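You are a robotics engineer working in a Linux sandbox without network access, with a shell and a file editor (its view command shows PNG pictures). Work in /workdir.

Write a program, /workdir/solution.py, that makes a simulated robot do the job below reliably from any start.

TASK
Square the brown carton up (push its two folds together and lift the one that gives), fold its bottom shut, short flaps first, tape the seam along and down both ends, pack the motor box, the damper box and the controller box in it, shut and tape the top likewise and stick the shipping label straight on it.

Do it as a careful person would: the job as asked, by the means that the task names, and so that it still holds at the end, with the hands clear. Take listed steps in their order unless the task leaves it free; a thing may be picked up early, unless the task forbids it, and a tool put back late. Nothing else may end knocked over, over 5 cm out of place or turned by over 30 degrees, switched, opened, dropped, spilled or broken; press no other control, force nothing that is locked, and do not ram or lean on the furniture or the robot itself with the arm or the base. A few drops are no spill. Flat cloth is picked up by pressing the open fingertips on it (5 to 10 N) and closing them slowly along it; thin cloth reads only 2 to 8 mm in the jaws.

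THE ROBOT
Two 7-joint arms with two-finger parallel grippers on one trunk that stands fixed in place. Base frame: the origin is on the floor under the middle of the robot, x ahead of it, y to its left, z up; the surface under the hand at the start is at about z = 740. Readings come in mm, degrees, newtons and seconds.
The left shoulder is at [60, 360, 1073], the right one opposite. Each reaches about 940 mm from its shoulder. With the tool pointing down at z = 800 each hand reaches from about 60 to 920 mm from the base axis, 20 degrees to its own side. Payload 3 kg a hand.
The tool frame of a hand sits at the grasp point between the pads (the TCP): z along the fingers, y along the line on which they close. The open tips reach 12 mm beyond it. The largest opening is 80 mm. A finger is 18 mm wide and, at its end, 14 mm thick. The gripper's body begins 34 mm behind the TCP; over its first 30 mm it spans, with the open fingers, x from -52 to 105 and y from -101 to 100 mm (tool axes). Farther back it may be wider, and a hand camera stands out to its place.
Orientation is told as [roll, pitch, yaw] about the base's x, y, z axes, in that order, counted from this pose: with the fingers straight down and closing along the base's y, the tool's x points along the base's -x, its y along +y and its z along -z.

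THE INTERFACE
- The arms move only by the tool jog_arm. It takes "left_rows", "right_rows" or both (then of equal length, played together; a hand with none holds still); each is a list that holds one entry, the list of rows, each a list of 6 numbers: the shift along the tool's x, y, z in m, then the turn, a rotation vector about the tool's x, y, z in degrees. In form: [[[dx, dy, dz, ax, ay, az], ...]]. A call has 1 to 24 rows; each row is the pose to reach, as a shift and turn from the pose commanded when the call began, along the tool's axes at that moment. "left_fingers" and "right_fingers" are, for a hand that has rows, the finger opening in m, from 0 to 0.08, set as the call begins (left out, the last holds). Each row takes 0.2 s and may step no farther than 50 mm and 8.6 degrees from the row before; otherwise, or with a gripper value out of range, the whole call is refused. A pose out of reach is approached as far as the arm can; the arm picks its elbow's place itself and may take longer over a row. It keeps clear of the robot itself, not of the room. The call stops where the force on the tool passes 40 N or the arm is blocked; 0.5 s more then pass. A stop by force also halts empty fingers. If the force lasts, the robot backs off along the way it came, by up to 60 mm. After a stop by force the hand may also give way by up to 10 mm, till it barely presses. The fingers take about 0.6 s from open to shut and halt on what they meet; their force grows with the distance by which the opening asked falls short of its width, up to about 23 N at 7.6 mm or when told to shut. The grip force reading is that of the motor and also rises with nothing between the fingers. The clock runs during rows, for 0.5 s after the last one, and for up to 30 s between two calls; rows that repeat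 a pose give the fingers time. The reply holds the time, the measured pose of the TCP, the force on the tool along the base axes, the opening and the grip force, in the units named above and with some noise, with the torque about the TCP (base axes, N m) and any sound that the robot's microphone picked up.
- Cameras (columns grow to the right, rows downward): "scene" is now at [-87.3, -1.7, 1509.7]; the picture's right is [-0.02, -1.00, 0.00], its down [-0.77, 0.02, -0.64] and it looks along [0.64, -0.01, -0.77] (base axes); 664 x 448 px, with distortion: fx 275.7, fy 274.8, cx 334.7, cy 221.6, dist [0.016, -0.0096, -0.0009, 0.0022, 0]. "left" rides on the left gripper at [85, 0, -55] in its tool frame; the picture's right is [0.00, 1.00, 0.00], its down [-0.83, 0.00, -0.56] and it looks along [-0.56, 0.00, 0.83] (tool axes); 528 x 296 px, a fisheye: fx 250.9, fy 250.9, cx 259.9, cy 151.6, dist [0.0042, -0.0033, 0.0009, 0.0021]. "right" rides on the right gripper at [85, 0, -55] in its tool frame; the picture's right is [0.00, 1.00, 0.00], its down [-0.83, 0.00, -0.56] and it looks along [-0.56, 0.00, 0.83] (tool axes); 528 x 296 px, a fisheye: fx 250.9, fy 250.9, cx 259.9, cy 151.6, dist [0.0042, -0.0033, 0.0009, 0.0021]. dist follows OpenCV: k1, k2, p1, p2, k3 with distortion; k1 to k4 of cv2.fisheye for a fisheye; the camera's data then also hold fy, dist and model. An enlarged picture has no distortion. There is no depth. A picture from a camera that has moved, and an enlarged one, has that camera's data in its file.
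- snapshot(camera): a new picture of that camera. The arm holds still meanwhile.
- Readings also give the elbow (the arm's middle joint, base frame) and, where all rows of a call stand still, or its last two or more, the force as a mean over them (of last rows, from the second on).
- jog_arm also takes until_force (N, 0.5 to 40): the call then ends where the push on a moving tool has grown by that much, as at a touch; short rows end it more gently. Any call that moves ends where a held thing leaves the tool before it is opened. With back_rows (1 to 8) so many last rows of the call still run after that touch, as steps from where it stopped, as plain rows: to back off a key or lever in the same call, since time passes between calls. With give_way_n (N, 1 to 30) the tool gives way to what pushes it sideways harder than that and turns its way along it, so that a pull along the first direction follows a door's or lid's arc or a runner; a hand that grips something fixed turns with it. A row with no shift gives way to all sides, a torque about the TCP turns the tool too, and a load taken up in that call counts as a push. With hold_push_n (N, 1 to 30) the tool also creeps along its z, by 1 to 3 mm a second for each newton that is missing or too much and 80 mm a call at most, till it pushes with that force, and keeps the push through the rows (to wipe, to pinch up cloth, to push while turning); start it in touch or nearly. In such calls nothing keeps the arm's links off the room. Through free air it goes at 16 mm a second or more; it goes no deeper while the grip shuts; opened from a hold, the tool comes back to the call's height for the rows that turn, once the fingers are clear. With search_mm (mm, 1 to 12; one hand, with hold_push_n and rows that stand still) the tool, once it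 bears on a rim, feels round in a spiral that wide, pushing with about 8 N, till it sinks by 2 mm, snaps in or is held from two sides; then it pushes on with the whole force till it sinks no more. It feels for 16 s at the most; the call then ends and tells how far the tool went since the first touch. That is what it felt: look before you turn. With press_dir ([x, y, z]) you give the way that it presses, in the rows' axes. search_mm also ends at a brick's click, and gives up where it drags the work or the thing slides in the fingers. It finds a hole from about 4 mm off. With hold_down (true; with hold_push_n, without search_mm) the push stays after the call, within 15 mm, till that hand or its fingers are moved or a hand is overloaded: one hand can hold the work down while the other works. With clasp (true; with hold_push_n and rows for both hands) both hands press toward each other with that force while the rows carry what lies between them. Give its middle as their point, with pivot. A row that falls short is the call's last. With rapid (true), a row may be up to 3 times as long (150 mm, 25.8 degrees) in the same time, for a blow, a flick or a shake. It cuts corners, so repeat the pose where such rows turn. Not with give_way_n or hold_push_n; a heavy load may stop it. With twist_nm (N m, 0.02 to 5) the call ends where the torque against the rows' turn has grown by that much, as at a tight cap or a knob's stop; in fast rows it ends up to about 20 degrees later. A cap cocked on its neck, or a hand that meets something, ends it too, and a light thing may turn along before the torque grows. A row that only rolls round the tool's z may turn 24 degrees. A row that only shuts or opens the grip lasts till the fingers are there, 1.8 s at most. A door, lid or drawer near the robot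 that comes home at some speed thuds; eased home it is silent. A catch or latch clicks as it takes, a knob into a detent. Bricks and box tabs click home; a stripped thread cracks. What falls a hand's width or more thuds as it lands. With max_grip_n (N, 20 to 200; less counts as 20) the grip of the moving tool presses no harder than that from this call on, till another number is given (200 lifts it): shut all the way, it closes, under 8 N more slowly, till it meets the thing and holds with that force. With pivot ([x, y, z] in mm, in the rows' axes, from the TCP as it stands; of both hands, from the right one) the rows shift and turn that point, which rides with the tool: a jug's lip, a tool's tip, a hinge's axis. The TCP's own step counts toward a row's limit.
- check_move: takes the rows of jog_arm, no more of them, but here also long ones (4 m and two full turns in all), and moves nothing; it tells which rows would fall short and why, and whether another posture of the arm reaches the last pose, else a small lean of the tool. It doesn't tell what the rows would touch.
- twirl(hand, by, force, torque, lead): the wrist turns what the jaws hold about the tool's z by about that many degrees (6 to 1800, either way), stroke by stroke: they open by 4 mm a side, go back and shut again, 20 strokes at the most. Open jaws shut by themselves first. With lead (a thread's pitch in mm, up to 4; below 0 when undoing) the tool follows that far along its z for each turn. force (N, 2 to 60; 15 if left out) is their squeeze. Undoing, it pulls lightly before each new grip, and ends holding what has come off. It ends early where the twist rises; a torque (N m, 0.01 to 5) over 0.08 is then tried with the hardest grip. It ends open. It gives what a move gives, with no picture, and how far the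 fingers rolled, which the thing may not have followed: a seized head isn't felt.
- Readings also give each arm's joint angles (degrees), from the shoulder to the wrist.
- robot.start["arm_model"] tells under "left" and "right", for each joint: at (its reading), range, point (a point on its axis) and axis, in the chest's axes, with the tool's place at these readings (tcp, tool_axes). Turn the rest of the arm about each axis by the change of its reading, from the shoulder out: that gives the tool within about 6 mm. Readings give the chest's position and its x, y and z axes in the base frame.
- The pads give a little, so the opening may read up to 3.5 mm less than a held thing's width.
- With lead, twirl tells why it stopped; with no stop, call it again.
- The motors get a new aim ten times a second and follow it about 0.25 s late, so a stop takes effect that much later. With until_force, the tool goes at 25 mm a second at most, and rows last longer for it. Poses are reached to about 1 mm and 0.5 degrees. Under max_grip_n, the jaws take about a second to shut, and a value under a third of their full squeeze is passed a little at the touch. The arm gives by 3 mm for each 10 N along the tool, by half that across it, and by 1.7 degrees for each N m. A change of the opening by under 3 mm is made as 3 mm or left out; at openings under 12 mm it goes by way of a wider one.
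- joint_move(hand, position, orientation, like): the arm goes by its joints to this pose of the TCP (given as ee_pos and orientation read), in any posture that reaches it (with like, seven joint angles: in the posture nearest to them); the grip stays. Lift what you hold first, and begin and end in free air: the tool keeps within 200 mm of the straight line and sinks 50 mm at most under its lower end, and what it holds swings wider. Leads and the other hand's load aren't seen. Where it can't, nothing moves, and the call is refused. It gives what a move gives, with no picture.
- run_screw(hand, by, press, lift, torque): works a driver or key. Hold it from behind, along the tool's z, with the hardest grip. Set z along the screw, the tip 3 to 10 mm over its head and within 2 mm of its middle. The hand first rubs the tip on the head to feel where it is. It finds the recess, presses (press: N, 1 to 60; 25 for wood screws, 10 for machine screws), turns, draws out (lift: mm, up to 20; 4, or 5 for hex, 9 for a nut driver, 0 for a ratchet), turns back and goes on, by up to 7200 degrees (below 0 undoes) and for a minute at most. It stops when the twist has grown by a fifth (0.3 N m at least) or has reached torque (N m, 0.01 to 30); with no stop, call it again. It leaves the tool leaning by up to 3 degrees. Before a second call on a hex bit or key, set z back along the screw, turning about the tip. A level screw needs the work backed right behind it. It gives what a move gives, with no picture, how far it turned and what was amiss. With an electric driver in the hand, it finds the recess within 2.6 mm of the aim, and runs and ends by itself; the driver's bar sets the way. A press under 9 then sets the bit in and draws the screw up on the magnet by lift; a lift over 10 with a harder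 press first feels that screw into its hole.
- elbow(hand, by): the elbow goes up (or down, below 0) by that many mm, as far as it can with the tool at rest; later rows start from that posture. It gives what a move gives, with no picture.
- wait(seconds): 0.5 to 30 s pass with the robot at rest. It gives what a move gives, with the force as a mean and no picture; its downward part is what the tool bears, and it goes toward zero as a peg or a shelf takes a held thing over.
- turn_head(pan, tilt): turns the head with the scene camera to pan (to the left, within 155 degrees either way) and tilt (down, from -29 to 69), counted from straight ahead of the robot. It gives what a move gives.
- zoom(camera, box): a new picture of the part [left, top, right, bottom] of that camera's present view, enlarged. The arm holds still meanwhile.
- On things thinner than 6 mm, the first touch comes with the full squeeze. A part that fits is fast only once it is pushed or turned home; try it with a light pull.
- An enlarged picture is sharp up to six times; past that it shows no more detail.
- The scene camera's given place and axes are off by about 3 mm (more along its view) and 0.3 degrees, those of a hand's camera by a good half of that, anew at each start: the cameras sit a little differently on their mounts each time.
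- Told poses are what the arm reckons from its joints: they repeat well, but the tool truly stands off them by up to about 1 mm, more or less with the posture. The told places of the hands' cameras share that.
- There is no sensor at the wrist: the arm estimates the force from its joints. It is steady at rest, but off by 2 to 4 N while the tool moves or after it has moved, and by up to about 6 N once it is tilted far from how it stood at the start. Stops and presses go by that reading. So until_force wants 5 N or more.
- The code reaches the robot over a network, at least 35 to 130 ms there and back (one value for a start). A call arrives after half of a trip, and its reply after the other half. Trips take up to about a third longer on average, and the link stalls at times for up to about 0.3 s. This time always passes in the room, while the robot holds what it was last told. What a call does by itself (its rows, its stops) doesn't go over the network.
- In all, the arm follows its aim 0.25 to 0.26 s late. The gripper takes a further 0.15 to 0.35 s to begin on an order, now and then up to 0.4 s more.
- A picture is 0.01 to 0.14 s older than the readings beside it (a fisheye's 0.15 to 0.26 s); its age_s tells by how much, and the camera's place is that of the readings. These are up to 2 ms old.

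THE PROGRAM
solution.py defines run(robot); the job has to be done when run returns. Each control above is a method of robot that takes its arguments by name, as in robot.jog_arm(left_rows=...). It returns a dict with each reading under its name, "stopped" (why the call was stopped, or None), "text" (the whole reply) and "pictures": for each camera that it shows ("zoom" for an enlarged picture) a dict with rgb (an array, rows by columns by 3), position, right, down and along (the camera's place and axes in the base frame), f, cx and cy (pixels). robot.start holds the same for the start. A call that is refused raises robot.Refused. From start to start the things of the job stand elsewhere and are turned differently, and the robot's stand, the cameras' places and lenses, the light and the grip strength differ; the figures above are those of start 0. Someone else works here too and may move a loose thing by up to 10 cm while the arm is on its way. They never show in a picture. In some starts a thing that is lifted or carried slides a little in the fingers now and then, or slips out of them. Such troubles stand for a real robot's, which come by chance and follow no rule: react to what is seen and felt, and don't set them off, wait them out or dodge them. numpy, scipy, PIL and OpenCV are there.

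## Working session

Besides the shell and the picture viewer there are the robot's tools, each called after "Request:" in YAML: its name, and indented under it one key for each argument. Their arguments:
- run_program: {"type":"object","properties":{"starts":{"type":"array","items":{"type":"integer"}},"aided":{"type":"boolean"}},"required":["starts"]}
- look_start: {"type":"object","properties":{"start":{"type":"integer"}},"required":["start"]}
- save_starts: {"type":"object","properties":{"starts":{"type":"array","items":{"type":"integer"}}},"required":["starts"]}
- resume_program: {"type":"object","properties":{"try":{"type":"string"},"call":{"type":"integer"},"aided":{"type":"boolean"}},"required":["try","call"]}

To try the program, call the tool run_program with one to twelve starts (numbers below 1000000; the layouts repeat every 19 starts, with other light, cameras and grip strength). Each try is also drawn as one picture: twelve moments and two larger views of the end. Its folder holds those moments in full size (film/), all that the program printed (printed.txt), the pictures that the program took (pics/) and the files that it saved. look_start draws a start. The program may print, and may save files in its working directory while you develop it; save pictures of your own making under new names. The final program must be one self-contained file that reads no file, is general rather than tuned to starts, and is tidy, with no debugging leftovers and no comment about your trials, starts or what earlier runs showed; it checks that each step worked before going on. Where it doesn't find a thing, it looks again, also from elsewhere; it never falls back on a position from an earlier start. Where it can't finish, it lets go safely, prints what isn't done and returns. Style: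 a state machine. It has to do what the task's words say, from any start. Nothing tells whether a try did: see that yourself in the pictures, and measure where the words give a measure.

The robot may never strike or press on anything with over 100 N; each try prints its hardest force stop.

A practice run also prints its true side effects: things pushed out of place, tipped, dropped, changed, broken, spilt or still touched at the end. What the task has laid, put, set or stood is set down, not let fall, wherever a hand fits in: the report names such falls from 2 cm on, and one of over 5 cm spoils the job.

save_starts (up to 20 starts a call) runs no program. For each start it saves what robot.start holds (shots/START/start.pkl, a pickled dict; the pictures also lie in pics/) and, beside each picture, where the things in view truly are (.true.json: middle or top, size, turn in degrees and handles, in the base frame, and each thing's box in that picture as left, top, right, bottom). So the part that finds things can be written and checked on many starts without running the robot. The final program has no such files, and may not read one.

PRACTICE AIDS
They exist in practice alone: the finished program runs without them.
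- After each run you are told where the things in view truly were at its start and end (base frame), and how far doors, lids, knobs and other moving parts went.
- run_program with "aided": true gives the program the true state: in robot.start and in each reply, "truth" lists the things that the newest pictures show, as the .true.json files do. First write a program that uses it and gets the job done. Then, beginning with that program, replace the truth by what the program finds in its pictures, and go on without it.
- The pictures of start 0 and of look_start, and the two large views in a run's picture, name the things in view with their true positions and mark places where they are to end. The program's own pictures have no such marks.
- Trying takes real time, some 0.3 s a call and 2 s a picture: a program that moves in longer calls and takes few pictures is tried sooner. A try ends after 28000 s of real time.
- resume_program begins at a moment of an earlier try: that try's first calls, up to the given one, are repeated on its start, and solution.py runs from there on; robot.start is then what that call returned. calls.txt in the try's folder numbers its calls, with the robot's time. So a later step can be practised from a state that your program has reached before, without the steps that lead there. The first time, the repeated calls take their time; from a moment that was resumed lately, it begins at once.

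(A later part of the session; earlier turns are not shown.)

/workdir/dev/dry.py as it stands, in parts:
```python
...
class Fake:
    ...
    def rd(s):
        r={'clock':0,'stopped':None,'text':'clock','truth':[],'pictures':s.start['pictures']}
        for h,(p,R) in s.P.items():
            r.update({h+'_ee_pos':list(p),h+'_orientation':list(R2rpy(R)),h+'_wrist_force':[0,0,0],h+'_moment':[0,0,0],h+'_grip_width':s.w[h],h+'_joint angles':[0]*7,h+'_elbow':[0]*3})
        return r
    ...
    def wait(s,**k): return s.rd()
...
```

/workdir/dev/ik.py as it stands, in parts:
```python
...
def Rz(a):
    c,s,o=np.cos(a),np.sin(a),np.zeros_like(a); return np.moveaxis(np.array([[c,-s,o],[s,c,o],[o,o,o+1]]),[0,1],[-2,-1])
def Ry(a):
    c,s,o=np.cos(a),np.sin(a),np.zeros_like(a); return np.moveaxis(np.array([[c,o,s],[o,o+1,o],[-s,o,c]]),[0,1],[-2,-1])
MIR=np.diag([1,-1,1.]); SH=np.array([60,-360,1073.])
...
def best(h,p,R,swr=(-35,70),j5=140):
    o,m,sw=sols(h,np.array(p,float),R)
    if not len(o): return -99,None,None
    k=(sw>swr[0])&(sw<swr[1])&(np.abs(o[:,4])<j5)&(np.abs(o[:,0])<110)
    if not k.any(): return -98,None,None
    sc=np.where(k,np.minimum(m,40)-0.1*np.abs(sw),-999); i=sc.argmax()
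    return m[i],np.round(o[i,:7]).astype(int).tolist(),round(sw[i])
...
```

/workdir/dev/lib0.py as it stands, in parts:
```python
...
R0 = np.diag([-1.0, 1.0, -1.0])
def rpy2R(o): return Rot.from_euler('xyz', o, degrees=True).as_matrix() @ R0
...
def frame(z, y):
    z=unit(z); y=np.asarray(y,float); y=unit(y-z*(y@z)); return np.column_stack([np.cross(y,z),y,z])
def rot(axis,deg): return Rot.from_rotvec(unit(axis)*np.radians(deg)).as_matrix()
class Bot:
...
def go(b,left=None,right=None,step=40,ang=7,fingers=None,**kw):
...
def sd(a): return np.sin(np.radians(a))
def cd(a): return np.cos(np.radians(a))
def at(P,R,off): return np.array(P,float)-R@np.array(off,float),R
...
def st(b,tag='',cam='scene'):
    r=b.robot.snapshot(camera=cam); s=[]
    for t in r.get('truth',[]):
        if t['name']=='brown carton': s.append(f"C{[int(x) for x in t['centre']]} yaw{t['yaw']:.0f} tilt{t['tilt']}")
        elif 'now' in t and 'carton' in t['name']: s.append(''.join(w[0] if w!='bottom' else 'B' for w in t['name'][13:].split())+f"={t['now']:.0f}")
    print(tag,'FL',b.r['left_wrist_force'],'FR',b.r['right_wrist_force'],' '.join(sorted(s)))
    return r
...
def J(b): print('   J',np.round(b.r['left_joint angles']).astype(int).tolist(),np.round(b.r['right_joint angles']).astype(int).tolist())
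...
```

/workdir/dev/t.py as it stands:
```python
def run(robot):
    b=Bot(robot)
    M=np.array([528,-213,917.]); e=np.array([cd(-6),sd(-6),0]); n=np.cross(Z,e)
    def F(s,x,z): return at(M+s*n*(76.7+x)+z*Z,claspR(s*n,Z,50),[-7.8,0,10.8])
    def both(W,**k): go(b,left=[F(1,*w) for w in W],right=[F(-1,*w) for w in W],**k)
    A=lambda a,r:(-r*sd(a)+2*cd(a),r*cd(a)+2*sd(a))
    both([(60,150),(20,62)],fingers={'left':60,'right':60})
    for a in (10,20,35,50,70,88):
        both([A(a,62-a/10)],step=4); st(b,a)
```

```bash
cd /workdir; cat dev/ik.py; echo -----; cat dev/dry.py; echo ----; cat tmp/mm.py; cat tmp/ortho.py
```

```text
import numpy as np
LIM=np.array([[-164,164],[-99,99],[-164,164],[6,174],[-164,164],[-33,179],[-209,119.]])
def Rz(a):
    c,s,o=np.cos(a),np.sin(a),np.zeros_like(a); return np.moveaxis(np.array([[c,-s,o],[s,c,o],[o,o,o+1]]),[0,1],[-2,-1])
def Ry(a):
    c,s,o=np.cos(a),np.sin(a),np.zeros_like(a); return np.moveaxis(np.array([[c,o,s],[o,o+1,o],[-s,o,c]]),[0,1],[-2,-1])
MIR=np.diag([1,-1,1.]); SH=np.array([60,-360,1073.])
def wrap(a): return (a+np.pi)%(2*np.pi)-np.pi
def sols(h,p,R,dq=1.5):
    if h=='left': p=MIR@p; R=MIR@R@MIR
    q7=np.radians(np.arange(-209,119,dq)); R6=R@Rz(-q7); W=p-R6@np.array([-88,0,207.]); D=SH-W; d=np.linalg.norm(D,axis=1)
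    a,b=np.hypot(82.5,316),np.hypot(82.5,384)
    with np.errstate(invalid='ignore'):
        q4=np.arccos((d*d-a*a-b*b)/(2*a*b))+np.arctan2(82.5,316)+np.arctan2(82.5,384)
        s4=Ry(-q4)@np.array([-82.5,0,-316])-np.array([-82.5,0,384]); s6=np.einsum('nji,nj->ni',R6,D)
        out=[]
        for sg in (1,-1):
            q6=wrap(np.arctan2(-s6[:,0],s6[:,2])+sg*np.arccos(s4[:,2]/np.hypot(s6[:,0],s6[:,2])))
            t=np.einsum('nij,nj->ni',Ry(q6),s6); q5=wrap(np.arctan2(s4[:,1],s4[:,0])-np.arctan2(t[:,1],t[:,0]))
            R3=R6@Ry(-q6)@Rz(-q5)@Ry(-q4); E=SH+R3@np.array([82.5,0,316])
            for s2 in (1,-1):
                q2=s2*np.arccos(R3[:,2,2]); q1=np.arctan2(s2*R3[:,1,2],s2*R3[:,0,2]); q3=np.arctan2(s2*R3[:,2,1],-s2*R3[:,2,0])
                out.append(np.column_stack([np.degrees(np.column_stack([q1,q2,q3,q4,q5,q6,q7])),E,W]))
    o=np.vstack(out); o=o[~np.isnan(o).any(1)]
    m=np.minimum(o[:,:7]-LIM[:,0],LIM[:,1]-o[:,:7]); m[:,3]=np.minimum(m[:,3],(o[:,3]-27)*.7)
    ax=o[:,10:13]-SH; ax/=np.linalg.norm(ax,axis=1)[:,None]; e=o[:,7:10]-SH; e-=ax*(e*ax).sum(1)[:,None]
    up=np.array([0,0,1.])-ax*ax[:,2:3]; side=np.cross(ax,up); sw=np.degrees(np.arctan2((e*side).sum(1),(e*up).sum(1)))
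    return o,m.min(1),sw   # sw>0: elbow outward
def best(h,p,R,swr=(-35,70),j5=140):
    o,m,sw=sols(h,np.array(p,float),R)
    if not len(o): return -99,None,None
    k=(sw>swr[0])&(sw<swr[1])&(np.abs(o[:,4])<j5)&(np.abs(o[:,0])<110)
    if not k.any(): return -98,None,None
    sc=np.where(k,np.minimum(m,40)-0.1*np.abs(sw),-999); i=sc.argmax()
    return m[i],np.round(o[i,:7]).astype(int).tolist(),round(sw[i])
def rep(h,W,tag='',v=False):
    r=[best(h,*w) for w in W]
    print(tag,h[0],' '.join(f'{x[0]:.0f}/{x[2]}' for x in r))
    if v:
        for x in r: print('      ',x[1])
-----
import sys,pickle,importlib.util,numpy as np
sys.path.insert(0,'/workdir/dev')
from lib0 import rpy2R,R2rpy,Rot,R0
import ik
def box(x,y,z,n=3): return [(a,b,c) for a in np.linspace(*x,2) for b in np.linspace(*y,n) for c in np.linspace(*z,2)]
HAND=np.array(box((-20,20),(-101,101),(-34,-70),9)+box((-30,30),(-90,90),(-70,-100),7)+box((-52,-30),(-13,13),(-45,-85),2)+[(x,y,z) for y in(-14,14) for x,z in((75,-58),(95,-45),(110,-65),(88,-80))]+[(48*np.cos(a),48*np.sin(a),z) for a in np.arange(0,6.28,.785) for z in(-110,-160,-210,-260)])
class Fake:
    class Refused(Exception): pass
    def __init__(s,start,left=None,right=None):
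        s.start=pickle.load(open(f'/workdir/shots/{start}/start.pkl','rb')); s.n=0
        s.P={h:(np.array(s.start[h+'_ee_pos']),rpy2R(s.start[h+'_orientation'])) for h in('left','right')}; s.w={'left':80,'right':80}
    def rd(s):
        r={'clock':0,'stopped':None,'text':'clock','truth':[],'pictures':s.start['pictures']}
        for h,(p,R) in s.P.items():
            r.update({h+'_ee_pos':list(p),h+'_orientation':list(R2rpy(R)),h+'_wrist_force':[0,0,0],h+'_moment':[0,0,0],h+'_grip_width':s.w[h],h+'_joint angles':[0]*7,h+'_elbow':[0]*3})
        return r
    def jog_arm(s,**k):
        s.n+=1
        import traceback; ln=[f.lineno for f in traceback.extract_stack() if f.filename.endswith('t.py')]
        for h in('left','right'):
            if h+'_rows' in k:
                p,R=s.P[h]; ms=[];zs=[]
                for r in k[h+'_rows'][0]:
                    q=p+R@np.array(r[:3])*1000; Q=R@Rot.from_rotvec(np.radians(r[3:])).as_matrix()
                    ms.append(ik.best(h,q,Q)); zs.append((HAND@Q.T+q)[:,2].min())
                s.P[h]=(q,Q); i=int(np.argmin([m[0] for m in ms]))
                if ms[i][0]<18 or min(zs)<765: print(f'DRY line {ln} {h} margin {ms[i][0]:.0f} row {i+1}/{len(ms)} {ms[i][1]} sw {ms[i][2]} zmin {min(zs):.0f}')
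        return s.rd()
    def snapshot(s,**k): return s.rd()
    def wait(s,**k): return s.rd()
    def zoom(s,**k): return {'pictures':{'zoom':s.start['pictures']['scene']}}
if __name__=='__main__':
    g={}; exec(compile(open('/workdir/dev/lib0.py').read(),'lib0','exec'),g)
    for k in('st','FF','J','sz','hand_zoom'): g[k]=lambda *a,**k:{'truth':[]}
    g['Bot'].show=g['Bot'].snap=lambda *a,**k:None
    exec(compile(open('/workdir/dev/t.py').read(),'t.py','exec'),g); g['run'](Fake(int(sys.argv[1])))
----
import sys
from PIL import Image, ImageDraw
out=sys.argv[1]; cols=int(sys.argv[2]); fs=sys.argv[3:]
ims=[Image.open(f).convert('RGB') for f in fs]
w=max(i.width for i in ims); h=max(i.height for i in ims)
rows=(len(ims)+cols-1)//cols
M=Image.new('RGB',(w*cols,h*rows))
for k,i in enumerate(ims):
    ImageDraw.Draw(i).text((3,3),fs[k].split('/')[-1],fill=(255,0,255))
    M.paste(i,((k%cols)*w,(k//cols)*h))
if M.width>1600: M=M.resize((1600,int(M.height*1600/M.width)),Image.LANCZOS)
M.save(out)
import sys,json,numpy as np,cv2
def proj(c,P):
    d=np.asarray(P,float)-np.array(c['position'])
    x,y,z=d@np.array(c['right']),d@np.array(c['down']),d@np.array(c['along'])
    m=c.get('model')
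    if m=='fisheye':
        r=np.hypot(x,y)+1e-9; t=np.arctan2(r,z); k=c['dist']
        s=t*(1+k[0]*t**2+k[1]*t**4+k[2]*t**6+k[3]*t**8)/r; a,b=x*s,y*s
    else:
        a,b=x/z,y/z
        if m:
            k1,k2,p1,p2,k3=c['dist']; r2=a*a+b*b; s=1+k1*r2+k2*r2*r2+k3*r2**3
            a,b=a*s+2*p1*a*b+p2*(r2+2*a*a), b*s+p1*(r2+2*b*b)+2*p2*a*b
    return np.stack([c['f']*a+c['cx'],c.get('fy',c['f'])*b+c['cy']],-1)
def ortho(name,O,ex,ey,xr,yr,sc=3,st=10):
    c=json.load(open(name+'.json')); im=cv2.imread(name+'.png')
    xs=np.arange(xr[0],xr[1],1/sc); ys=np.arange(yr[1],yr[0],-1/sc)
    X,Y=np.meshgrid(xs,ys)
    P=np.array(O,float)+X[...,None]*np.array(ex,float)+Y[...,None]*np.array(ey,float)
    q=proj(c,P).astype(np.float32)
    o=cv2.remap(im,q[...,0],q[...,1],cv2.INTER_CUBIC); g=o.copy()
    for x in range(int(np.ceil(xr[0]/st)*st),xr[1],st):
        px=int(round((x-xr[0])*sc)); cv2.line(g,(px,0),(px,g.shape[0]),(0,255,0) if x%(5*st) else (255,0,0),1)
        if x%(2*st)==0: cv2.putText(o,str(x),(px+1,10),0,.35,(255,255,255)); cv2.putText(g,str(x),(px+1,10),0,.35,(255,255,255))
    for y in range(int(np.ceil(yr[0]/st)*st),yr[1],st):
        py=int(round((yr[1]-y)*sc)); cv2.line(g,(0,py),(g.shape[1],py),(0,255,0) if y%(5*st) else (255,0,0),1)
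        if y%(2*st)==0: cv2.putText(o,str(y),(0,py-1),0,.35,(255,255,255)); cv2.putText(g,str(y),(0,py-1),0,.35,(255,255,255))
    return cv2.addWeighted(o,.65,g,.35,0)
```

```bash
cd /workdir; ls runs/029_start5 runs/029_start5/* | head -60; cat runs/028_start5/printed.txt | tail -30; cat runs/028_start5/calls.txt | tail -25 | cut -c1-200
```

```text
runs/029_start5/calls.txt
runs/029_start5/film.png
runs/029_start5/printed.txt
runs/029_start5/solution.py

runs/029_start5:
calls.txt
film
film.png
pics
printed.txt
solution.py

runs/029_start5/film:
00_61s.png
01_68s.png
02_74s.png
03_74s.png
04_79s.png
05_85s.png
06_90s.png
07_97s.png
08_97s.png
09_97s.png
10_98s.png
11_98s.png

runs/029_start5/pics:
082_scene.json
082_scene.png
084_scene.json
084_scene.png
[('back bottom flap', [538.0, -148.0, 917.0], [1.0, 0.01, 0.0]), ('front bottom flap', [517.0, -300.0, 917.0], [-1.0, -0.01, 0.0]), ('left bottom flap', [416.0, -225.0, 913.0], [0.14, 0.99, 0.0]), ('right bottom flap', [640.0, -223.0, 913.0], [-0.14, -0.99, 0.0])]
press FL [0.1, -0.3, -0.8] FR [-1.9, 2.1, 9.6] C[518, -300, 867] yaw1 tilt90 bBf=-0 btf=-0 bw=99 fBf=1 ftf=2 lBf=0 lw=81 rBf=-0 rtf=-0 rw=81
40 FL [0.1, -0.5, -0.8] FR [-2.0, 4.0, 10.3] C[524, -297, 871] yaw-1 tilt90 bBf=-3 btf=-0 bw=97 fBf=1 lBf=0 ltf=2 lw=83 rBf=40 rtf=-0 rw=83
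118 FL [0.3, -0.2, -0.6] FR [-2.2, 2.5, 5.1] C[539, -291, 882] yaw-6 tilt90 bBf=-2 btf=0 bw=93 fBf=1 lBf=0 ltf=2 lw=87 rBf=107 rw=87
rel FL [0.3, -1.6, -0.4] FR [-0.5, 2.3, 1.1] C[518, -289, 866] yaw-5 tilt90 bBf=-1 btf=0 bw=93 fBf=1 ftf=1 lBf=-0 lw=87 rBf=54 rtf=-0 rw=87
press FL [0.2, -0.8, 0.2] FR [-1.6, 1.0, 13.5] bBf=-1 btf=1 bw=93 fBf=1 lBf=1 ltf=2 lw=87 rBf=53 rtf=-0 rw=87
40 FL [0.1, -0.6, 0.4] FR [0.3, 2.9, 7.9] bBf=-1 btf=2 bw=93 fBf=0 lBf=44 ltf=2 lw=87 rBf=53 rtf=-0 rw=87
118 FL [-0.1, -0.4, -0.1] FR [1.5, 2.3, 5.8] C[498, -286, 880] yaw-6 tilt90 bBf=-1 btf=1 bw=93 fBf=-1 lBf=106 ltf=2 lw=87 rBf=82 rtf=-0 rw=87
rel FL [-0.4, -0.6, 0.2] FR [-0.8, 2.5, 0.9] C[516, -289, 866] yaw-6 tilt90 bBf=-1 btf=1 bw=93 fBf=-1 lBf=53 ltf=2 lw=87 rBf=53 rtf=-0 rw=87
35 58.6 s snapshot
36 60.2 s jog_arm
37 60.2 s snapshot
38 61.4 s jog_arm
39 63.6 s jog_arm
40 63.6 s snapshot
41 67.6 s jog_arm
42 69.7 s jog_arm
43 71.1 s jog_arm
44 71.1 s snapshot
45 73.5 s jog_arm
46 73.6 s snapshot
47 76.7 s jog_arm
48 76.8 s snapshot
49 79.0 s jog_arm
50 79.0 s snapshot
51 81.2 s jog_arm
52 82.5 s jog_arm
53 82.6 s snapshot
54 85.0 s jog_arm
55 85.0 s snapshot
56 88.2 s jog_arm
57 88.2 s snapshot
58 90.4 s jog_arm
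59 90.5 s snapshot
```

View /workdir/start0/pics/000_scene.png

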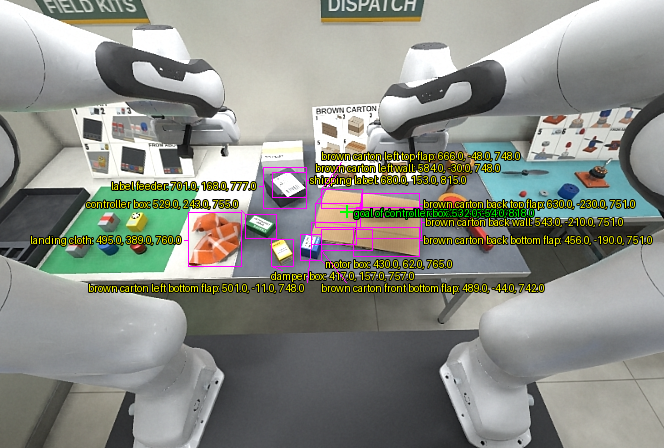

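View /workdir/runs/029_start5/film.png

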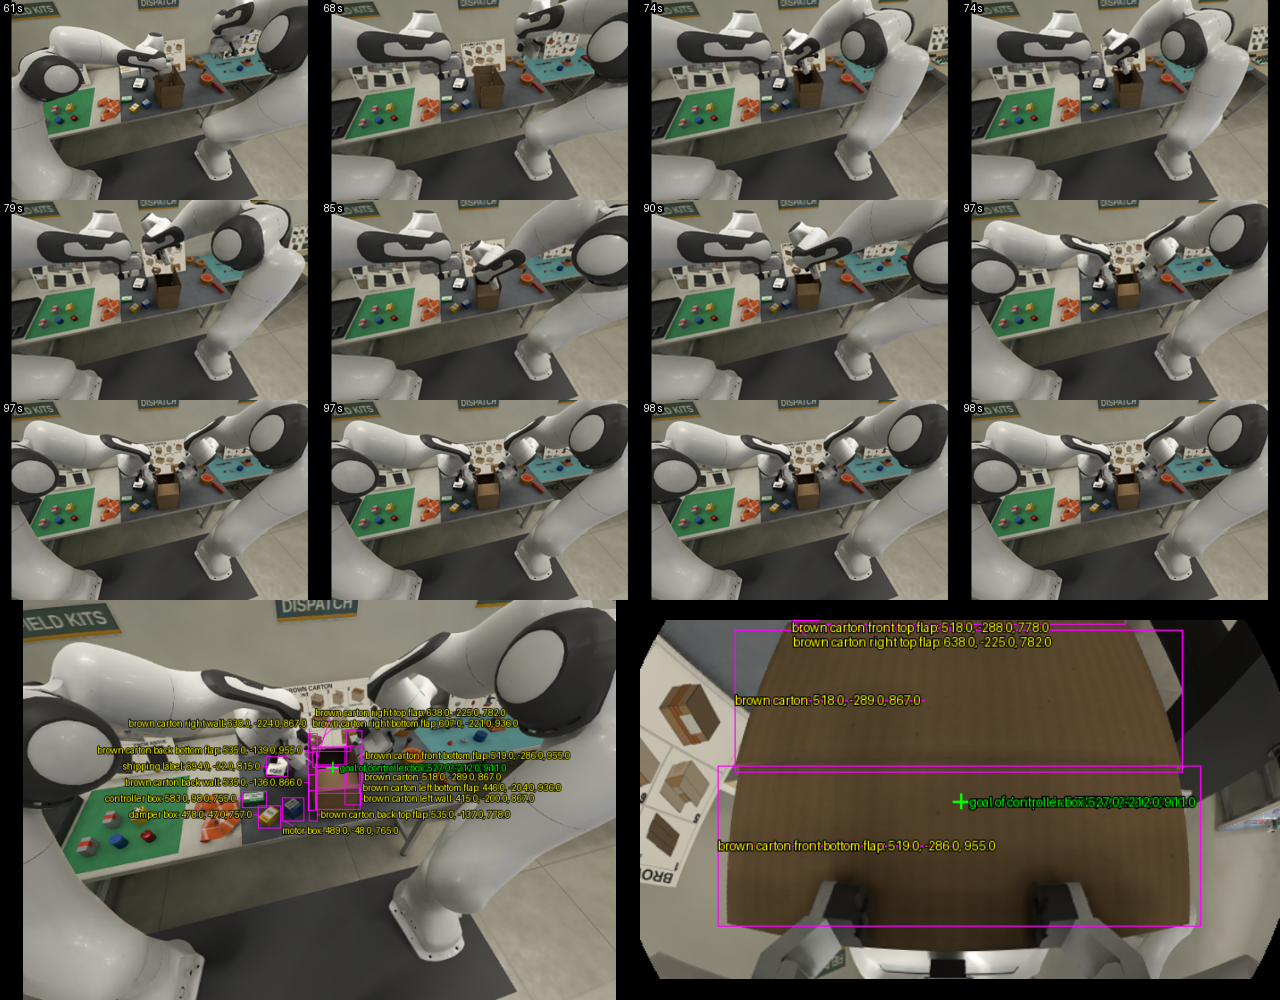

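```bash
cd /workdir; cat runs/028_start5/solution.py | sed -n '/^def run/,$p'; echo; cat runs/027_start5/solution.py | sed -n '/^def run/,$p'; echo; cat runs/017_start5/solution.py | sed -n '/^def run/,$p'; echo; cat runs/018_start5/solution.py | sed -n '/^def run/,$p'; python -c "
import json
for t in json.load(open('shots/5/pics/000_scene.true.json')): print(t)
" | cut -c1-420
```

```text
def run(robot):
    b=Bot(robot)
    r=robot.snapshot(camera='scene')
    print([(t['name'][13:],t['pivot'],t['axis']) for t in r['truth'] if 'bottom' in t['name']])
    M=np.array([528,-224,916.5])
    go(b,right=[([520,-450,1100],frame(-Z,-X))],fingers={'right':0})
    for s in (1,-1):
        n=s*np.array([cd(-8),sd(-8),0]); t=np.cross(Z,n)*s
        R=frame(-Z*cd(27)-t*sd(27),-n*s)
        H=M+s*110*np.array([1,.01,0])-22*t
        def F(x,z): return at(H+x*n+z*Z,R,[-7.5,0,12.3])
        go(b,right=[F(2,130),F(2,80)])
        go(b,right=[F(2,69)],step=3); st(b,'press')
        go(b,right=[F(2-72*sd(a)+d,72*cd(a)-p) for a,d,p in((10,0,3),(20,1,3),(30,3,2.5),(40,8,2))],step=6); st(b,40)
        go(b,right=[F(-r*sd(a)+3.5*cd(a)+14,r*cd(a)+3.5*sd(a)) for a,r in((55,62),(70,56),(88,52))]+[F(-r*sd(a)+3.5*cd(a)-14,r*cd(a)+3.5*sd(a)) for a,r in((100,32),(118,36))],step=6); st(b,118)
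        go(b,right=[F(-45,20),F(-45,130)],step=20); st(b,'rel')

def run(robot):
    b=Bot(robot)
    C=np.array([593,-278,740.]); u=np.array([cd(-89),sd(-89),0]); v=np.cross(Z,u)
    P=lambda a,z,w=0: C+a*u+z*Z+w*v
    go(b,right=[([500,-560,1100],R0)])
    RH=frame(v,Z); RV=frame(-Z,v)
    g=P(16.5,154.4,-105)
    go(b,left=[(P(-150,260,-150),RV),(P(-50,200,-170),frame(v-Z,v)),(g-50*v,RH)],fingers={'left':40}); J(b)
    go(b,left=[(g,RH)],step=15); go(b,left=[(g,RH)],fingers={'left':0}); st(b,'pinch')
    mid=RH.T@(P(8,78,0)-g)
    go(b,left=[at(P(8,170,0),RH,mid)],step=20); st(b,'up')
    E=np.array([530,-225,740.])
    T0=b.cmd['left'][0]; T1=at(E+185*Z,R0,mid)[0]
    W=[]
    for a in range(10,91,10):
        R=rot(Z,a*.99)@rot(u,-a)@RH; T=T0+(T1-T0)*a/90; T[2]=740+185-(R@mid)[2]; W.append((T,R))
    go(b,left=W+[at(E+150*Z,R0,mid)],step=30); r=st(b,'hang'); J(b)
    go(b,left=[at(E+127*Z,R0,mid)],step=5); st(b,'down')
    p,R=b.cmd['left']; go(b,left=[(p,R)],fingers={'left':40}); go(b,left=[(p+80*Z,R),([450,50,1100],R)]); r=st(b,'free')
    print([(t['name'][13:],t.get('centre')) for t in r['truth'] if 'carton' in t['name'] and 'flap' not in t['name']])

def run(robot):
    b=Bot(robot)
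    c=dict(centre=[602,-263],yaw=-84.5); C=np.array([*c['centre'][:2],740.]); u=np.array([cd(c['yaw']),sd(c['yaw']),0]); v=np.cross(Z,u)
    P=lambda a,z,w=0: C+a*u+z*Z+w*v
    def L(a,t,z=1.5):
        R=frame(-Z*cd(t)+u*sd(t),v); return at(P(a,z+18*sd(t)),R,[-9,0,12])
    def Rr(a,z,t=10):
        R=frame(-Z*cd(t)-u*sd(t),-u); return at(P(a,z),R,[0,-40,12])
    go(b,left=[L(-125,22,20),L(-160,22,100),L(-230,10,200)]); st(b,'left away')
    def top(th,t,pr=3):
        R=frame(-Z*cd(t)-u*sd(t),-u); return at(P(110+150*cd(th)+3-80*cd(10),7+150*sd(th)-pr),R,[0,40,12])
    go(b,right=[top(85,10),top(90,8)],step=6); st(b,90)
    go(b,right=[top(100,0),top(110,-5)],step=6); st(b,110)
    go(b,right=[top(120,-5),top(130,-5)],step=6); st(b,130)
    go(b,right=[top(140,-5)],step=6); st(b,140)
    go(b,right=[top(a,-5,1) for a in (130,120,110,100)],step=6); st(b,100)
    p,R=b.cmd['right']; go(b,right=[(p+60*Z,R)],step=10); st(b,'rel')
    b.r=robot.wait(seconds=5); st(b,'later')

def run(robot):
    b=Bot(robot)
    C=np.array([593,-278,740.]); u=np.array([cd(-89),sd(-89),0]); v=np.cross(Z,u)
    P=lambda a,z,w=0: C+a*u+z*Z+w*v
    go(b,right=[([560,-520,1000],R0)])
    r=robot.snapshot(camera='right'); g=thing(r,'red tape gun'); print(g)
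    RL=frame(-Z*cd(20)+u*sd(20),v)
    go(b,left=[at(P(-200,230),RL,[9,0,12]),at(P(-50,190),RL,[9,0,12]),at(P(-50,165),RL,[9,0,12])],fingers={'left':60})
    go(b,left=[at(P(-50,153),RL,[9,0,12])],step=4); st(b,'hold')
    def F(a,t):
        R=frame(-Z*cd(t)+v*sd(t),-u if 0 else u*-1)
        R=frame(-Z*cd(t)+v*sd(t),u)
        return at(P(70,153-55*sd(a)+3.5*cd(a),-50.5-55*cd(a)-3.5*sd(a)),R,[0,0,12])
    RV=frame(-Z,-u)
    def F(a):
        return at(P(90,153-45*sd(a)+3.5*cd(a),-50.5-45*cd(a)-3.5*sd(a)),RV,[-9,0,12])
    p,R=F(0)
    go(b,right=[(p+60*Z,R),(p+8*Z,R)],fingers={'right':0})
    go(b,right=[F(a) for a in (0,20,40,60)],step=8); st(b,60)
    go(b,right=[(p+8*Z-40*v,R)],step=20); st(b,'rel')
    go(b,right=[(p+8*Z,R)]+[F(a) for a in (0,20,40,60,75,88)],step=8); st(b,88)
    go(b,right=[(F(88)[0]-50*v,R),(p+30*Z-50*v,R)],step=20); st(b,'rel')
    G=np.array(g['centre'],float); gx=np.array([cd(g['yaw']),sd(g['yaw']),0]); gy=np.cross(Z,gx)
    RG=frame(-Z,gy); q=G-42*gx-18*gy
    go(b,right=[(p+80*Z-50*v,R),(q+200*Z,RG),(q+40*Z,RG)],fingers={'right':50})
    go(b,right=[(q,RG)],step=15); go(b,right=[(q,RG)],fingers={'right':0}); go(b,right=[(q+100*Z,RG)],step=20); b.show()
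time_s
things
```

```bash
cd /workdir; cat > dev/t.py <<'E'
def run(robot):
    b=Bot(robot)
    M=np.array([528,-224,913.]); e=np.array([cd(-4),sd(-4),0])
    def F(s,a,r,t=15,gap=0):
        n=s*e; R=frame(-Z*cd(t)-n*sd(t),-n); k=7.75+gap
        return at(M+n*(110-r*sd(a)+k*cd(a))+Z*(r*cd(a)+k*sd(a)),R,[0,47,6])
    def both(W,**k): go(b,left=[F(-1,*w) for w in W],right=[F(1,*w) for w in W],**k)
    both([(0,160,15,30),(0,58,15,15)],fingers={'left':80,'right':80}); J(b)
    both([(0,58),(15,55),(30,50),(45,45),(60,38),(75,32),(90,30)],step=6); st(b,90)
    both([(105,30),(120,30)],step=5); st(b,120)
    both([(135,30,10),(150,30,8)],step=5); st(b,150)
    both([(135,30,10),(120,30),(90,30),(45,45),(0,80,15,20)],step=10); st(b,'rel')
    both([(45,45),(90,30),(120,30),(150,30,8),(165,30,5)],step=6); st(b,165)
    both([(135,30,10),(120,30),(90,30),(45,45),(0,80,15,20)],step=10); st(b,'rel')
    both([(0,160,15,30)]); st(b,'end')
E
python dev/dry.py 5; cat dev/lib0.py dev/t.py > solution.py
```

```text
(no output)
```

Request:
resume_program:
  try: "027_start5"
  call: 39
  aided: true

```text
start 5: the program ran to its end; ended at 69 s after 2 calls; force stops 0; side effects: none; picture: runs/030_start5/film.png
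truly, at the start (base frame, mm): brown carton middle [605.0, -264.0, 742.0], turned -85.0 degrees; motor box middle [489.0, -48.0, 765.0], turned 121.0 degrees; brown carton inside top [561.0, -268.0, 818.0], turned -85.0 degrees; damper box middle [478.0, 47.0, 757.0], turned 40.0 degrees; controller box middle [583.0, 98.0, 755.0], turned 84.0 degrees; shipping label middle [697.0, -33.0, 815.0], turned -106.0 degrees; brown carton back bottom flap middle [529.0, -421.0, 751.0], turned to 0.0 degrees (shut 90.0, open 0.0); brown carton back wall middle [618.0, -414.0, 751.0], turned to 178.0 degrees (shut 90.0, open 0.0); brown carton front bottom flap middle [517.0, -272.0, 742.0], turned to 0.0 degrees (shut 90.0, open 0.0); landing cloth middle [545.0, 239.0, 760.0], its own corners [[571.0, 339.0, 741.0], [606.0, 260.0, 756.0], [576.0, 188.0, 782.0], [428.0, 276.0, 741.0]], 23% lying open; brown carton left bottom flap middle [518.0, -236.0, 748.0], turned to 0.0 degrees (shut 90.0, open 0.0); brown carton back top flap middle [706.0, -406.0, 751.0], turned to 0.0 degrees (shut 90.0, open 0.0); brown carton left wall middle [603.0, -229.0, 748.0], turned to 2.0 degrees (shut 90.0, open 0.0); brown carton front top flap middle [694.0, -257.0, 742.0], turned to 0.0 degrees (shut 90.0, open 0.0); label feeder middle [723.0, -40.0, 777.0], turned -106.0 degrees; brown carton left top flap middle [687.0, -222.0, 748.0], turned to 0.0 degrees (shut 90.0, open 0.0)
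truly, at the end (base frame, mm): brown carton middle [517.0, -300.0, 866.0], turned 1.0 degrees; motor box middle [489.0, -48.0, 765.0], turned 121.0 degrees; brown carton inside top [516.0, -223.0, 911.0], turned 1.0 degrees; damper box middle [478.0, 47.0, 757.0], turned 40.0 degrees; controller box middle [583.0, 98.0, 755.0], turned 84.0 degrees; shipping label middle [694.0, -22.0, 815.0], turned -112.0 degrees; brown carton right bottom flap middle [640.0, -223.0, 951.0], turned to 0.0 degrees (shut 90.0, open 0.0); brown carton left bottom flap middle [416.0, -225.0, 951.0], turned to 0.0 degrees (shut 90.0, open 0.0); brown carton right wall middle [640.0, -223.0, 866.0], turned to 81.2 degrees (shut 90.0, open 0.0); brown carton left wall middle [416.0, -225.0, 866.0], turned to 81.2 degrees (shut 90.0, open 0.0); brown carton front bottom flap middle [517.0, -299.0, 955.0], turned to 1.2 degrees (shut 90.0, open 0.0); brown carton back bottom flap middle [538.0, -148.0, 955.0], turned to -0.1 degrees (shut 90.0, open 0.0); brown carton back wall middle [538.0, -148.0, 866.0], turned to 98.8 degrees (shut 90.0, open 0.0); brown carton right top flap middle [640.0, -223.0, 782.0], turned to -0.0 degrees (shut 90.0, open 0.0); brown carton left top flap middle [417.0, -225.0, 782.0], turned to 1.6 degrees (shut 90.0, open 0.0); carton leaflet middle [936.0, -311.0, 873.0], turned -89.0 degrees
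truly, parts that move: brown carton back bottom flap turns from 90 (shut) to 0 (open) degrees: 0 at the start, -0.1 to 0 on the way, -0.1 at the end; brown carton back wall turns from 90 (shut) to 0 (open) degrees: 178 at the start, 98.8 to 178 on the way, 98.8 at the end; brown carton front bottom flap turns from 90 (shut) to 0 (open) degrees: 0 at the start, 0 to 1.2 on the way, 1.2 at the end; brown carton left bottom flap turns from 90 (shut) to 0 (open) degrees: 0 at the start, 0 to 0 on the way, 0 at the end; brown carton back top flap turns from 90 (shut) to 0 (open) degrees: 0 at the start, -0.8 to 0 on the way, -0.8 at the end; brown carton left wall turns from 90 (shut) to 0 (open) degrees: 2 at the start, 2 to 81.2 on the way, 81.2 at the end; brown carton front top flap turns from 90 (shut) to 0 (open) degrees: 0 at the start, 0 to 0 on the way, 0 at the end; brown carton left top flap turns from 90 (shut) to 0 (open) degrees: 0 at the start, 0 to 1.6 on the way, 1.6 at the end
SHORT ['left hand out of reach, approached as far as the arm can: row 13 (row 13: the arm would meet the other arm; short by 12.0 mm and 4.0 degrees)']
STOP None
 t 68.4 | l [345.9, -181.6, 1069.8] [13.4, -0.9, -83.6] F[0.7, -1.1, 0.2] w80.0 | r [704.0, -260.4, 1069.7] [14.0, 1.0, 80.1] F[0.5, 0.2, 0.9] w80.0 
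   J [30, 11, 38, 109, -22, 60, -6] [-14, 31, 29, 77, -10, 89, -65]
 FL [0.7, -1.1, 0.2] FR [0.5, 0.2, 0.9] C[517, -300, 866] yaw1 tilt90 bBf=-0 bw=99 fBf=1 lBf=0 ltf=2 lw=81 rBf=0 rtf=-0 rw=81
```

```bash
cd /workdir; cat >> dev/ik.py <<'E'
def _R(ax,a):
    a=np.radians(np.array([a],float)); return (Rz(a) if ax=='z' else Ry(a))[0]
def fk(h,q):
    """q in right-arm convention (as best() gives). link points"""
    R3=_R('z',q[0])@_R('y',q[1])@_R('z',q[2]); E=SH+R3@np.array([82.5,0,316]); U=SH+R3@np.array([0,0,250.])
    R4=R3@_R('y',q[3]); F=E+R4@np.array([-82.5,0,100]); W=E+R4@np.array([-82.5,0,384])
    R6=R4@_R('z',q[4])@_R('y',q[5]); A=W+R6@np.array([-88,0,-30]); B=W+R6@np.array([-88,0,100]); T=W+R6@np.array([-88,0,207]); R=R6@_R('z',q[6])
    H1=T+R@np.array([0,75,-65]); H2=T+R@np.array([0,-75,-65]); C=T+R@np.array([90,0,-62])
    P=dict(S=SH,U=U,E=E,F=F,W=W,A=A,B=B,T=T,H1=H1,H2=H2,C=C)
    return {k:(MIR@v if h=='left' else v) for k,v in P.items()}
CAPS=[('S','U',65),('U','E',65),('E','F',65),('F','W',60),('W','A',50),('A','B',48),('H1','H2',33),('B','T',15),('B','C',18)]
def segd(a,b,c,d):
    t=np.linspace(0,1,12)[:,None]; return np.linalg.norm((a+(b-a)*t)[:,None]-(c+(d-c)*t)[None],axis=2).min()
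def gap(ql,qr):
    L,R=fk('left',ql),fk('right',qr)
    return min((round(segd(L[a],L[b],R[c],R[d])-r-s),a+b,c+d) for a,b,r in CAPS for c,d,s in CAPS)
def mirq(q): return [-q[0],q[1],-q[2],q[3],-q[4],q[5],-q[6]]
E
python - <<'E'
import sys; sys.path.insert(0,'dev')
from lib0 import *; import ik
ql=[30, 11, 38, 109, -22, 60, -6]; qr=[-14, 31, 29, 77, -10, 89, -65]
print(ik.best('left',[345.9,-181.6,1069.8],rpy2R([13.4,-.9,-83.6])))
print(ik.best('right',[704.0, -260.4, 1069.7],rpy2R([14.0, 1.0, 80.1])))
print(ik.fk('right',qr))
import pickle
s=pickle.load(open('shots/0/start.pkl','rb'))
print(s['left_joint angles'],ik.best('left',s['left_ee_pos'],rpy2R(s['left_orientation'])))
print(ik.fk('left',ql)['T'],ik.fk('left',ik.mirq(ql))['T'])
print(ik.gap(ql,qr))
E
```

```text
(np.float64(57.70412477991462), [66, 9, -1, 109, -14, 58, -11], 0)
(np.float64(34.86719870238276), [7, 28, 1, 77, 3, 88, -72], 0)
{'S': array([  60., -360., 1073.]), 'U': array([ 184.93481074, -391.14974685, 1287.29182518]), 'E': array([ 287.60636701, -375.52740024, 1306.70171488]), 'F': array([ 405.64953622, -365.5470925 , 1359.35580932]), 'W': array([ 671.32564767, -293.52350192, 1289.4644207 ]), 'A': array([ 761.31603336, -271.93438868, 1298.38858302]), 'B': array([ 729.75731632, -268.91913504, 1172.31338473]), 'T': array([ 703.7820646 , -266.43734935, 1068.54379844]), 'H1': array([ 648.06041347, -254.50396084, 1149.80074789]), 'H2': array([ 791.06243278, -281.3859915 , 1113.36204728]), 'C': array([ 702.68377917, -356.39370069, 1130.5973932 ])}
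[-0.9, -10.4, 4.5, 131.9, 1.0, 58.4, 3.1] (np.float64(42.05427234884718), [5, -10, -1, 132, 0, 58, 4], 0)
[ 339.46448464 -182.86914712 1066.80834636] [ 339.46448464  902.86914712 1066.80834636]
(74, 'WA', 'EF')
```

```bash
cd /workdir; python - <<'E'
s=open('dev/dry.py').read()
s=s.replace("""        for h in('left','right'):
            if h+'_rows' in k:""","""        QS={}
        for h in('left','right'):
            if h+'_rows' not in k: QS[h]=[ik.best(h,*s.P[h])[1]]*24
            else:""")
s=s.replace("""                s.P[h]=(q,Q); i=""","""                QS[h]=[m[1] for m in ms]
                s.P[h]=(q,Q); i=""")
s=s.replace("""        return s.rd()
    def snapshot""","""        G=[(ik.gap(a,c),i) for i,(a,c) in enumerate(zip(QS['left'],QS['right'])) if a and c]
        if G and min(G)[0][0]<105: print(f'DRY line {ln} gap',min(G))
        return s.rd()
    def snapshot""")
open('dev/dry.py','w').write(s)
E
cat > dev/t.py <<'E'
def run(robot):
    b=Bot(robot)
    g=np.array([544,-148,972.]); M0=np.array([528,-224,913.]); M=np.array([570,-245,913.])
    go(b,left=[(g+90*Z,R0)],fingers={'left':40}); go(b,left=[(g,R0)],step=15); go(b,left=[(g,R0)],fingers={'left':0})
    off=R0.T@(M0-g); Q=rot(Z,-35)@R0
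    go(b,left=[at(M0+8*Z,R0,off),at(M+8*Z,Q,off),at(M,Q,off)],step=10,ang=4)
    p,R=b.cmd['left']; go(b,left=[(p,R)],fingers={'left':40}); go(b,left=[(p+90*Z,R)]); r=st(b,'free')
    e=np.array([cd(-38),sd(-38),0])
    def F(s,a,r,t=15,gap=0):
        n=s*e; R=frame(-Z*cd(t)-n*sd(t),-n); k=7.75+gap
        return at(M+n*(110-r*sd(a)+k*cd(a))+Z*(r*cd(a)+k*sd(a)),R,[0,47,6])
    def both(W,**k): go(b,left=[F(-1,*w) for w in W],right=[F(1,*w) for w in W],**k)
    both([(0,160,15,30),(0,58,15,15)],fingers={'left':80,'right':80}); J(b)
    both([(0,58),(15,55),(30,50),(45,45),(60,38),(75,32),(90,30)],step=6); st(b,90)
    both([(105,30),(120,30)],step=5); st(b,120)
    both([(135,30,10),(150,30,8)],step=5); st(b,150)
    both([(135,30,10),(120,30),(90,30),(45,45),(0,80,15,20)],step=10); st(b,'rel')
    both([(45,45),(90,30),(120,30),(150,30,8),(165,30,5)],step=6); st(b,165)
    both([(135,30,10),(120,30),(90,30),(45,45),(0,80,15,20)],step=10); st(b,'rel')
    both([(0,160,15,30)]); st(b,'end')
E
python dev/dry.py 5; cat dev/lib0.py dev/t.py > solution.py
```

```text
DRY line [4] gap ((45, 'H1H2', 'H1H2'), 5)
DRY line [4] gap ((31, 'H1H2', 'H1H2'), 2)
DRY line [4] gap ((38, 'H1H2', 'H1H2'), 0)
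DRY line [6] left margin 11 row 11/12 [46, 57, -3, 43, 2, 80, 8] sw -2 zmin 1006
DRY line [6] gap ((6, 'H1H2', 'H1H2'), 7)
DRY line [7] left margin 12 row 1/1 [46, 57, -3, 44, 2, 79, 8] sw -2 zmin 1006
DRY line [7] gap ((19, 'H1H2', 'H1H2'), 0)
DRY line [7] left margin -99 row 2/3 None sw None zmin 1036
DRY line [7] gap ((6, 'H1H2', 'H1H2'), 0)
DRY line [13, 12] left margin 10 row 1/17 [44, 51, 2, 42, -3, 86, 4] sw 2 zmin 971
DRY line [13, 12] gap ((19, 'H1H2', 'H1H2'), 0)
DRY line [14, 12] gap ((76, 'H1H2', 'H1H2'), 15)
DRY line [15, 12] gap ((73, 'H1H2', 'H1H2'), 1)
DRY line [16, 12] gap ((67, 'H1H2', 'H1H2'), 0)
DRY line [17, 12] gap ((67, 'H1H2', 'H1H2'), 0)
DRY line [18, 12] gap ((72, 'H1H2', 'H1H2'), 21)
DRY line [19, 12] gap ((67, 'H1H2', 'H1H2'), 1)
```

```bash
cd /workdir; sed -i 's/M=np.array(\[570,-245,913.\])/M=np.array([540,-255,913.])/; s/go(b,left=\[(p+90\*Z,R)\]); r=st/go(b,left=[(p+50*Z,R),(p+90*Z-80*X+40*Y,R)]); r=st/' dev/t.py; python dev/dry.py 5 | grep -v gap; cat dev/lib0.py dev/t.py > solution.py
```

```text
DRY line [7] left margin 15 row 2/5 [46, 51, 1, 49, -1, 81, 12] sw 1 zmin 1031
```

Request:
resume_program:
  try: "027_start5"
  call: 39
  aided: true

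```text
start 5: the program ran to its end; ended at 85 s after 12 calls; force stops 1, the hardest at 44 N; side effects: ship carton left bottom is still touched; ship carton right bottom is still touched; picture: runs/031_start5/film.png
truly, at the start (base frame, mm): brown carton middle [605.0, -264.0, 742.0], turned -85.0 degrees; motor box middle [489.0, -48.0, 765.0], turned 121.0 degrees; brown carton inside top [561.0, -268.0, 818.0], turned -85.0 degrees; damper box middle [478.0, 47.0, 757.0], turned 40.0 degrees; controller box middle [583.0, 98.0, 755.0], turned 84.0 degrees; shipping label middle [697.0, -33.0, 815.0], turned -106.0 degrees; brown carton back bottom flap middle [529.0, -421.0, 751.0], turned to 0.0 degrees (shut 90.0, open 0.0); brown carton back wall middle [618.0, -414.0, 751.0], turned to 178.0 degrees (shut 90.0, open 0.0); brown carton front bottom flap middle [517.0, -272.0, 742.0], turned to 0.0 degrees (shut 90.0, open 0.0); landing cloth middle [545.0, 239.0, 760.0], its own corners [[571.0, 339.0, 741.0], [606.0, 260.0, 756.0], [576.0, 188.0, 782.0], [428.0, 276.0, 741.0]], 23% lying open; brown carton left bottom flap middle [518.0, -236.0, 748.0], turned to 0.0 degrees (shut 90.0, open 0.0); brown carton back top flap middle [706.0, -406.0, 751.0], turned to 0.0 degrees (shut 90.0, open 0.0); brown carton left wall middle [603.0, -229.0, 748.0], turned to 2.0 degrees (shut 90.0, open 0.0); brown carton front top flap middle [694.0, -257.0, 742.0], turned to 0.0 degrees (shut 90.0, open 0.0); label feeder middle [723.0, -40.0, 777.0], turned -106.0 degrees; brown carton left top flap middle [687.0, -222.0, 748.0], turned to 0.0 degrees (shut 90.0, open 0.0)
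truly, at the end (base frame, mm): brown carton middle [492.0, -315.0, 866.0], turned -35.0 degrees; motor box middle [489.0, -48.0, 765.0], turned 121.0 degrees; brown carton inside top [537.0, -252.0, 911.0], turned -35.0 degrees; damper box middle [478.0, 47.0, 757.0], turned 40.0 degrees; controller box middle [583.0, 98.0, 755.0], turned 84.0 degrees; shipping label middle [694.0, -22.0, 815.0], turned -112.0 degrees; brown carton left bottom flap middle [477.0, -212.0, 929.0], turned to 65.2 degrees (shut 90.0, open 0.0); brown carton right bottom flap middle [605.0, -298.0, 928.0], turned to 66.8 degrees (shut 90.0, open 0.0); brown carton left wall middle [450.0, -190.0, 866.0], turned to 86.0 degrees (shut 90.0, open 0.0); brown carton right wall middle [632.0, -320.0, 866.0], turned to 86.0 degrees (shut 90.0, open 0.0); brown carton right top flap middle [632.0, -320.0, 782.0], turned to -0.0 degrees (shut 90.0, open 0.0); brown carton left top flap middle [451.0, -191.0, 782.0], turned to 1.5 degrees (shut 90.0, open 0.0); brown carton front bottom flap middle [491.0, -316.0, 955.0], turned to -3.1 degrees (shut 90.0, open 0.0); brown carton back bottom flap middle [591.0, -194.0, 955.0], turned to -3.5 degrees (shut 90.0, open 0.0); brown carton back wall middle [590.0, -196.0, 866.0], turned to 94.0 degrees (shut 90.0, open 0.0); brown carton front top flap middle [493.0, -314.0, 778.0], turned to 0.8 degrees (shut 90.0, open 0.0)
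truly, parts that move: brown carton back bottom flap turns from 90 (shut) to 0 (open) degrees: 0 at the start, -13.2 to 0.4 on the way, -3.5 at the end; brown carton back wall turns from 90 (shut) to 0 (open) degrees: 178 at the start, 94 to 178 on the way, 94 at the end; brown carton front bottom flap turns from 90 (shut) to 0 (open) degrees: 0 at the start, -13 to 1.2 on the way, -3.1 at the end; brown carton left bottom flap turns from 90 (shut) to 0 (open) degrees: 0 at the start, 0 to 65.2 on the way, 65.2 at the end; brown carton back top flap turns from 90 (shut) to 0 (open) degrees: 0 at the start, -0.9 to 0 on the way, -0.6 at the end; brown carton left wall turns from 90 (shut) to 0 (open) degrees: 2 at the start, 2 to 86 on the way, 86 at the end; brown carton front top flap turns from 90 (shut) to 0 (open) degrees: 0 at the start, 0 to 2 on the way, 0.8 at the end; brown carton left top flap turns from 90 (shut) to 0 (open) degrees: 0 at the start, 0 to 1.6 on the way, 1.5 at the end
free FL [0.2, -0.3, 0.0] FR [-0.5, 0.0, -0.4] C[486, -310, 866] yaw-35 tilt90 bBf=0 btf=-1 bw=100 fBf=1 ftf=2 lBf=0 ltf=2 lw=80 rBf=0 rw=80
   J [12, 17, 45, 123, -30, 34, -50] [3, 25, -7, 98, 12, 70, -61]
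90 FL [3.0, -3.6, 25.4] FR [-6.5, 4.2, 30.2] C[486, -310, 866] yaw-36 tilt90 bBf=-13 bw=98 fBf=-13 ftf=0 lBf=64 ltf=2 lw=82 rBf=64 rtf=-0 rw=82
STOP stopped in row 4 (right hand): the force on the tool passed its limit at 44 N (the readings are from after the stop); the commanded pose is now the measured one
 t 84.9 | l [443.1, -179.4, 927.9] [19.4, -0.4, -128.1] F[-1.6, 3.4, 5.4] w79.8 | r [640.2, -331.4, 927.7] [17.9, -1.2, 52.7] F[0.0, -1.6, 3.7] w80.0 stopped in row 4 (right hand): the force on the tool passed its limit at 44 N (the readings are from after the stop); the commanded pose is now the measured one
   J [19, 29, 37, 114, -44, 30, -42] [4, 23, -4, 108, 15, 64, -62]
 FL [-1.6, 3.4, 5.4] FR [0.0, -1.6, 3.7] C[492, -315, 866] yaw-35 tilt90 bBf=-4 bw=94 fBf=-3 ftf=1 lBf=65 ltf=2 lw=86 rBf=67 rtf=-0 rw=86
```

```bash
cd /workdir; cat runs/031_start5/calls.txt | tail -14; cat > dev/t.py <<'E'
def run(robot):
    b=Bot(robot)
    M=np.array([537,-252,913.]); e=np.array([cd(-38),sd(-38),0])
    def F(s,a,r,t=15,gap=0):
        n=s*e; R=frame(-Z*cd(t)-n*sd(t),-n); k=7.75+gap
        return at(M+n*(110-r*sd(a)+k*cd(a))+Z*(r*cd(a)+k*sd(a)),R,[0,47,6])
    def both(W,**k): go(b,left=[F(-1,*w) for w in W],right=[F(1,*w) for w in W],**k)
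    both([(0,160,15,30),(0,60,15,15)],fingers={'left':80,'right':80})
    def cyc(a,w=0):
        both([(x,60) for x in range(0,a+1,10)],step=8); st(b,a)
        if w: b.r=robot.wait(seconds=w); st(b,'held')
        both([(x,60) for x in range(a,-1,-10)],step=15); st(b,'rel')
    cyc(20); cyc(40); cyc(40); cyc(40,30)
    b.r=robot.wait(seconds=30); st(b,'later')
    cyc(50); cyc(60); cyc(70); cyc(80);cyc(90)
E
cat dev/lib0.py dev/t.py > solution.py
```

```text
38 61.4 s jog_arm
39 63.6 s jog_arm
40 65.3 s jog_arm
41 67.1 s jog_arm
42 68.4 s jog_arm
43 71.2 s jog_arm
44 72.3 s jog_arm
45 74.7 s jog_arm
46 74.7 s snapshot
47 79.4 s jog_arm
48 83.6 s jog_arm
49 83.7 s snapshot
50 84.9 s jog_arm
51 84.9 s snapshot
```

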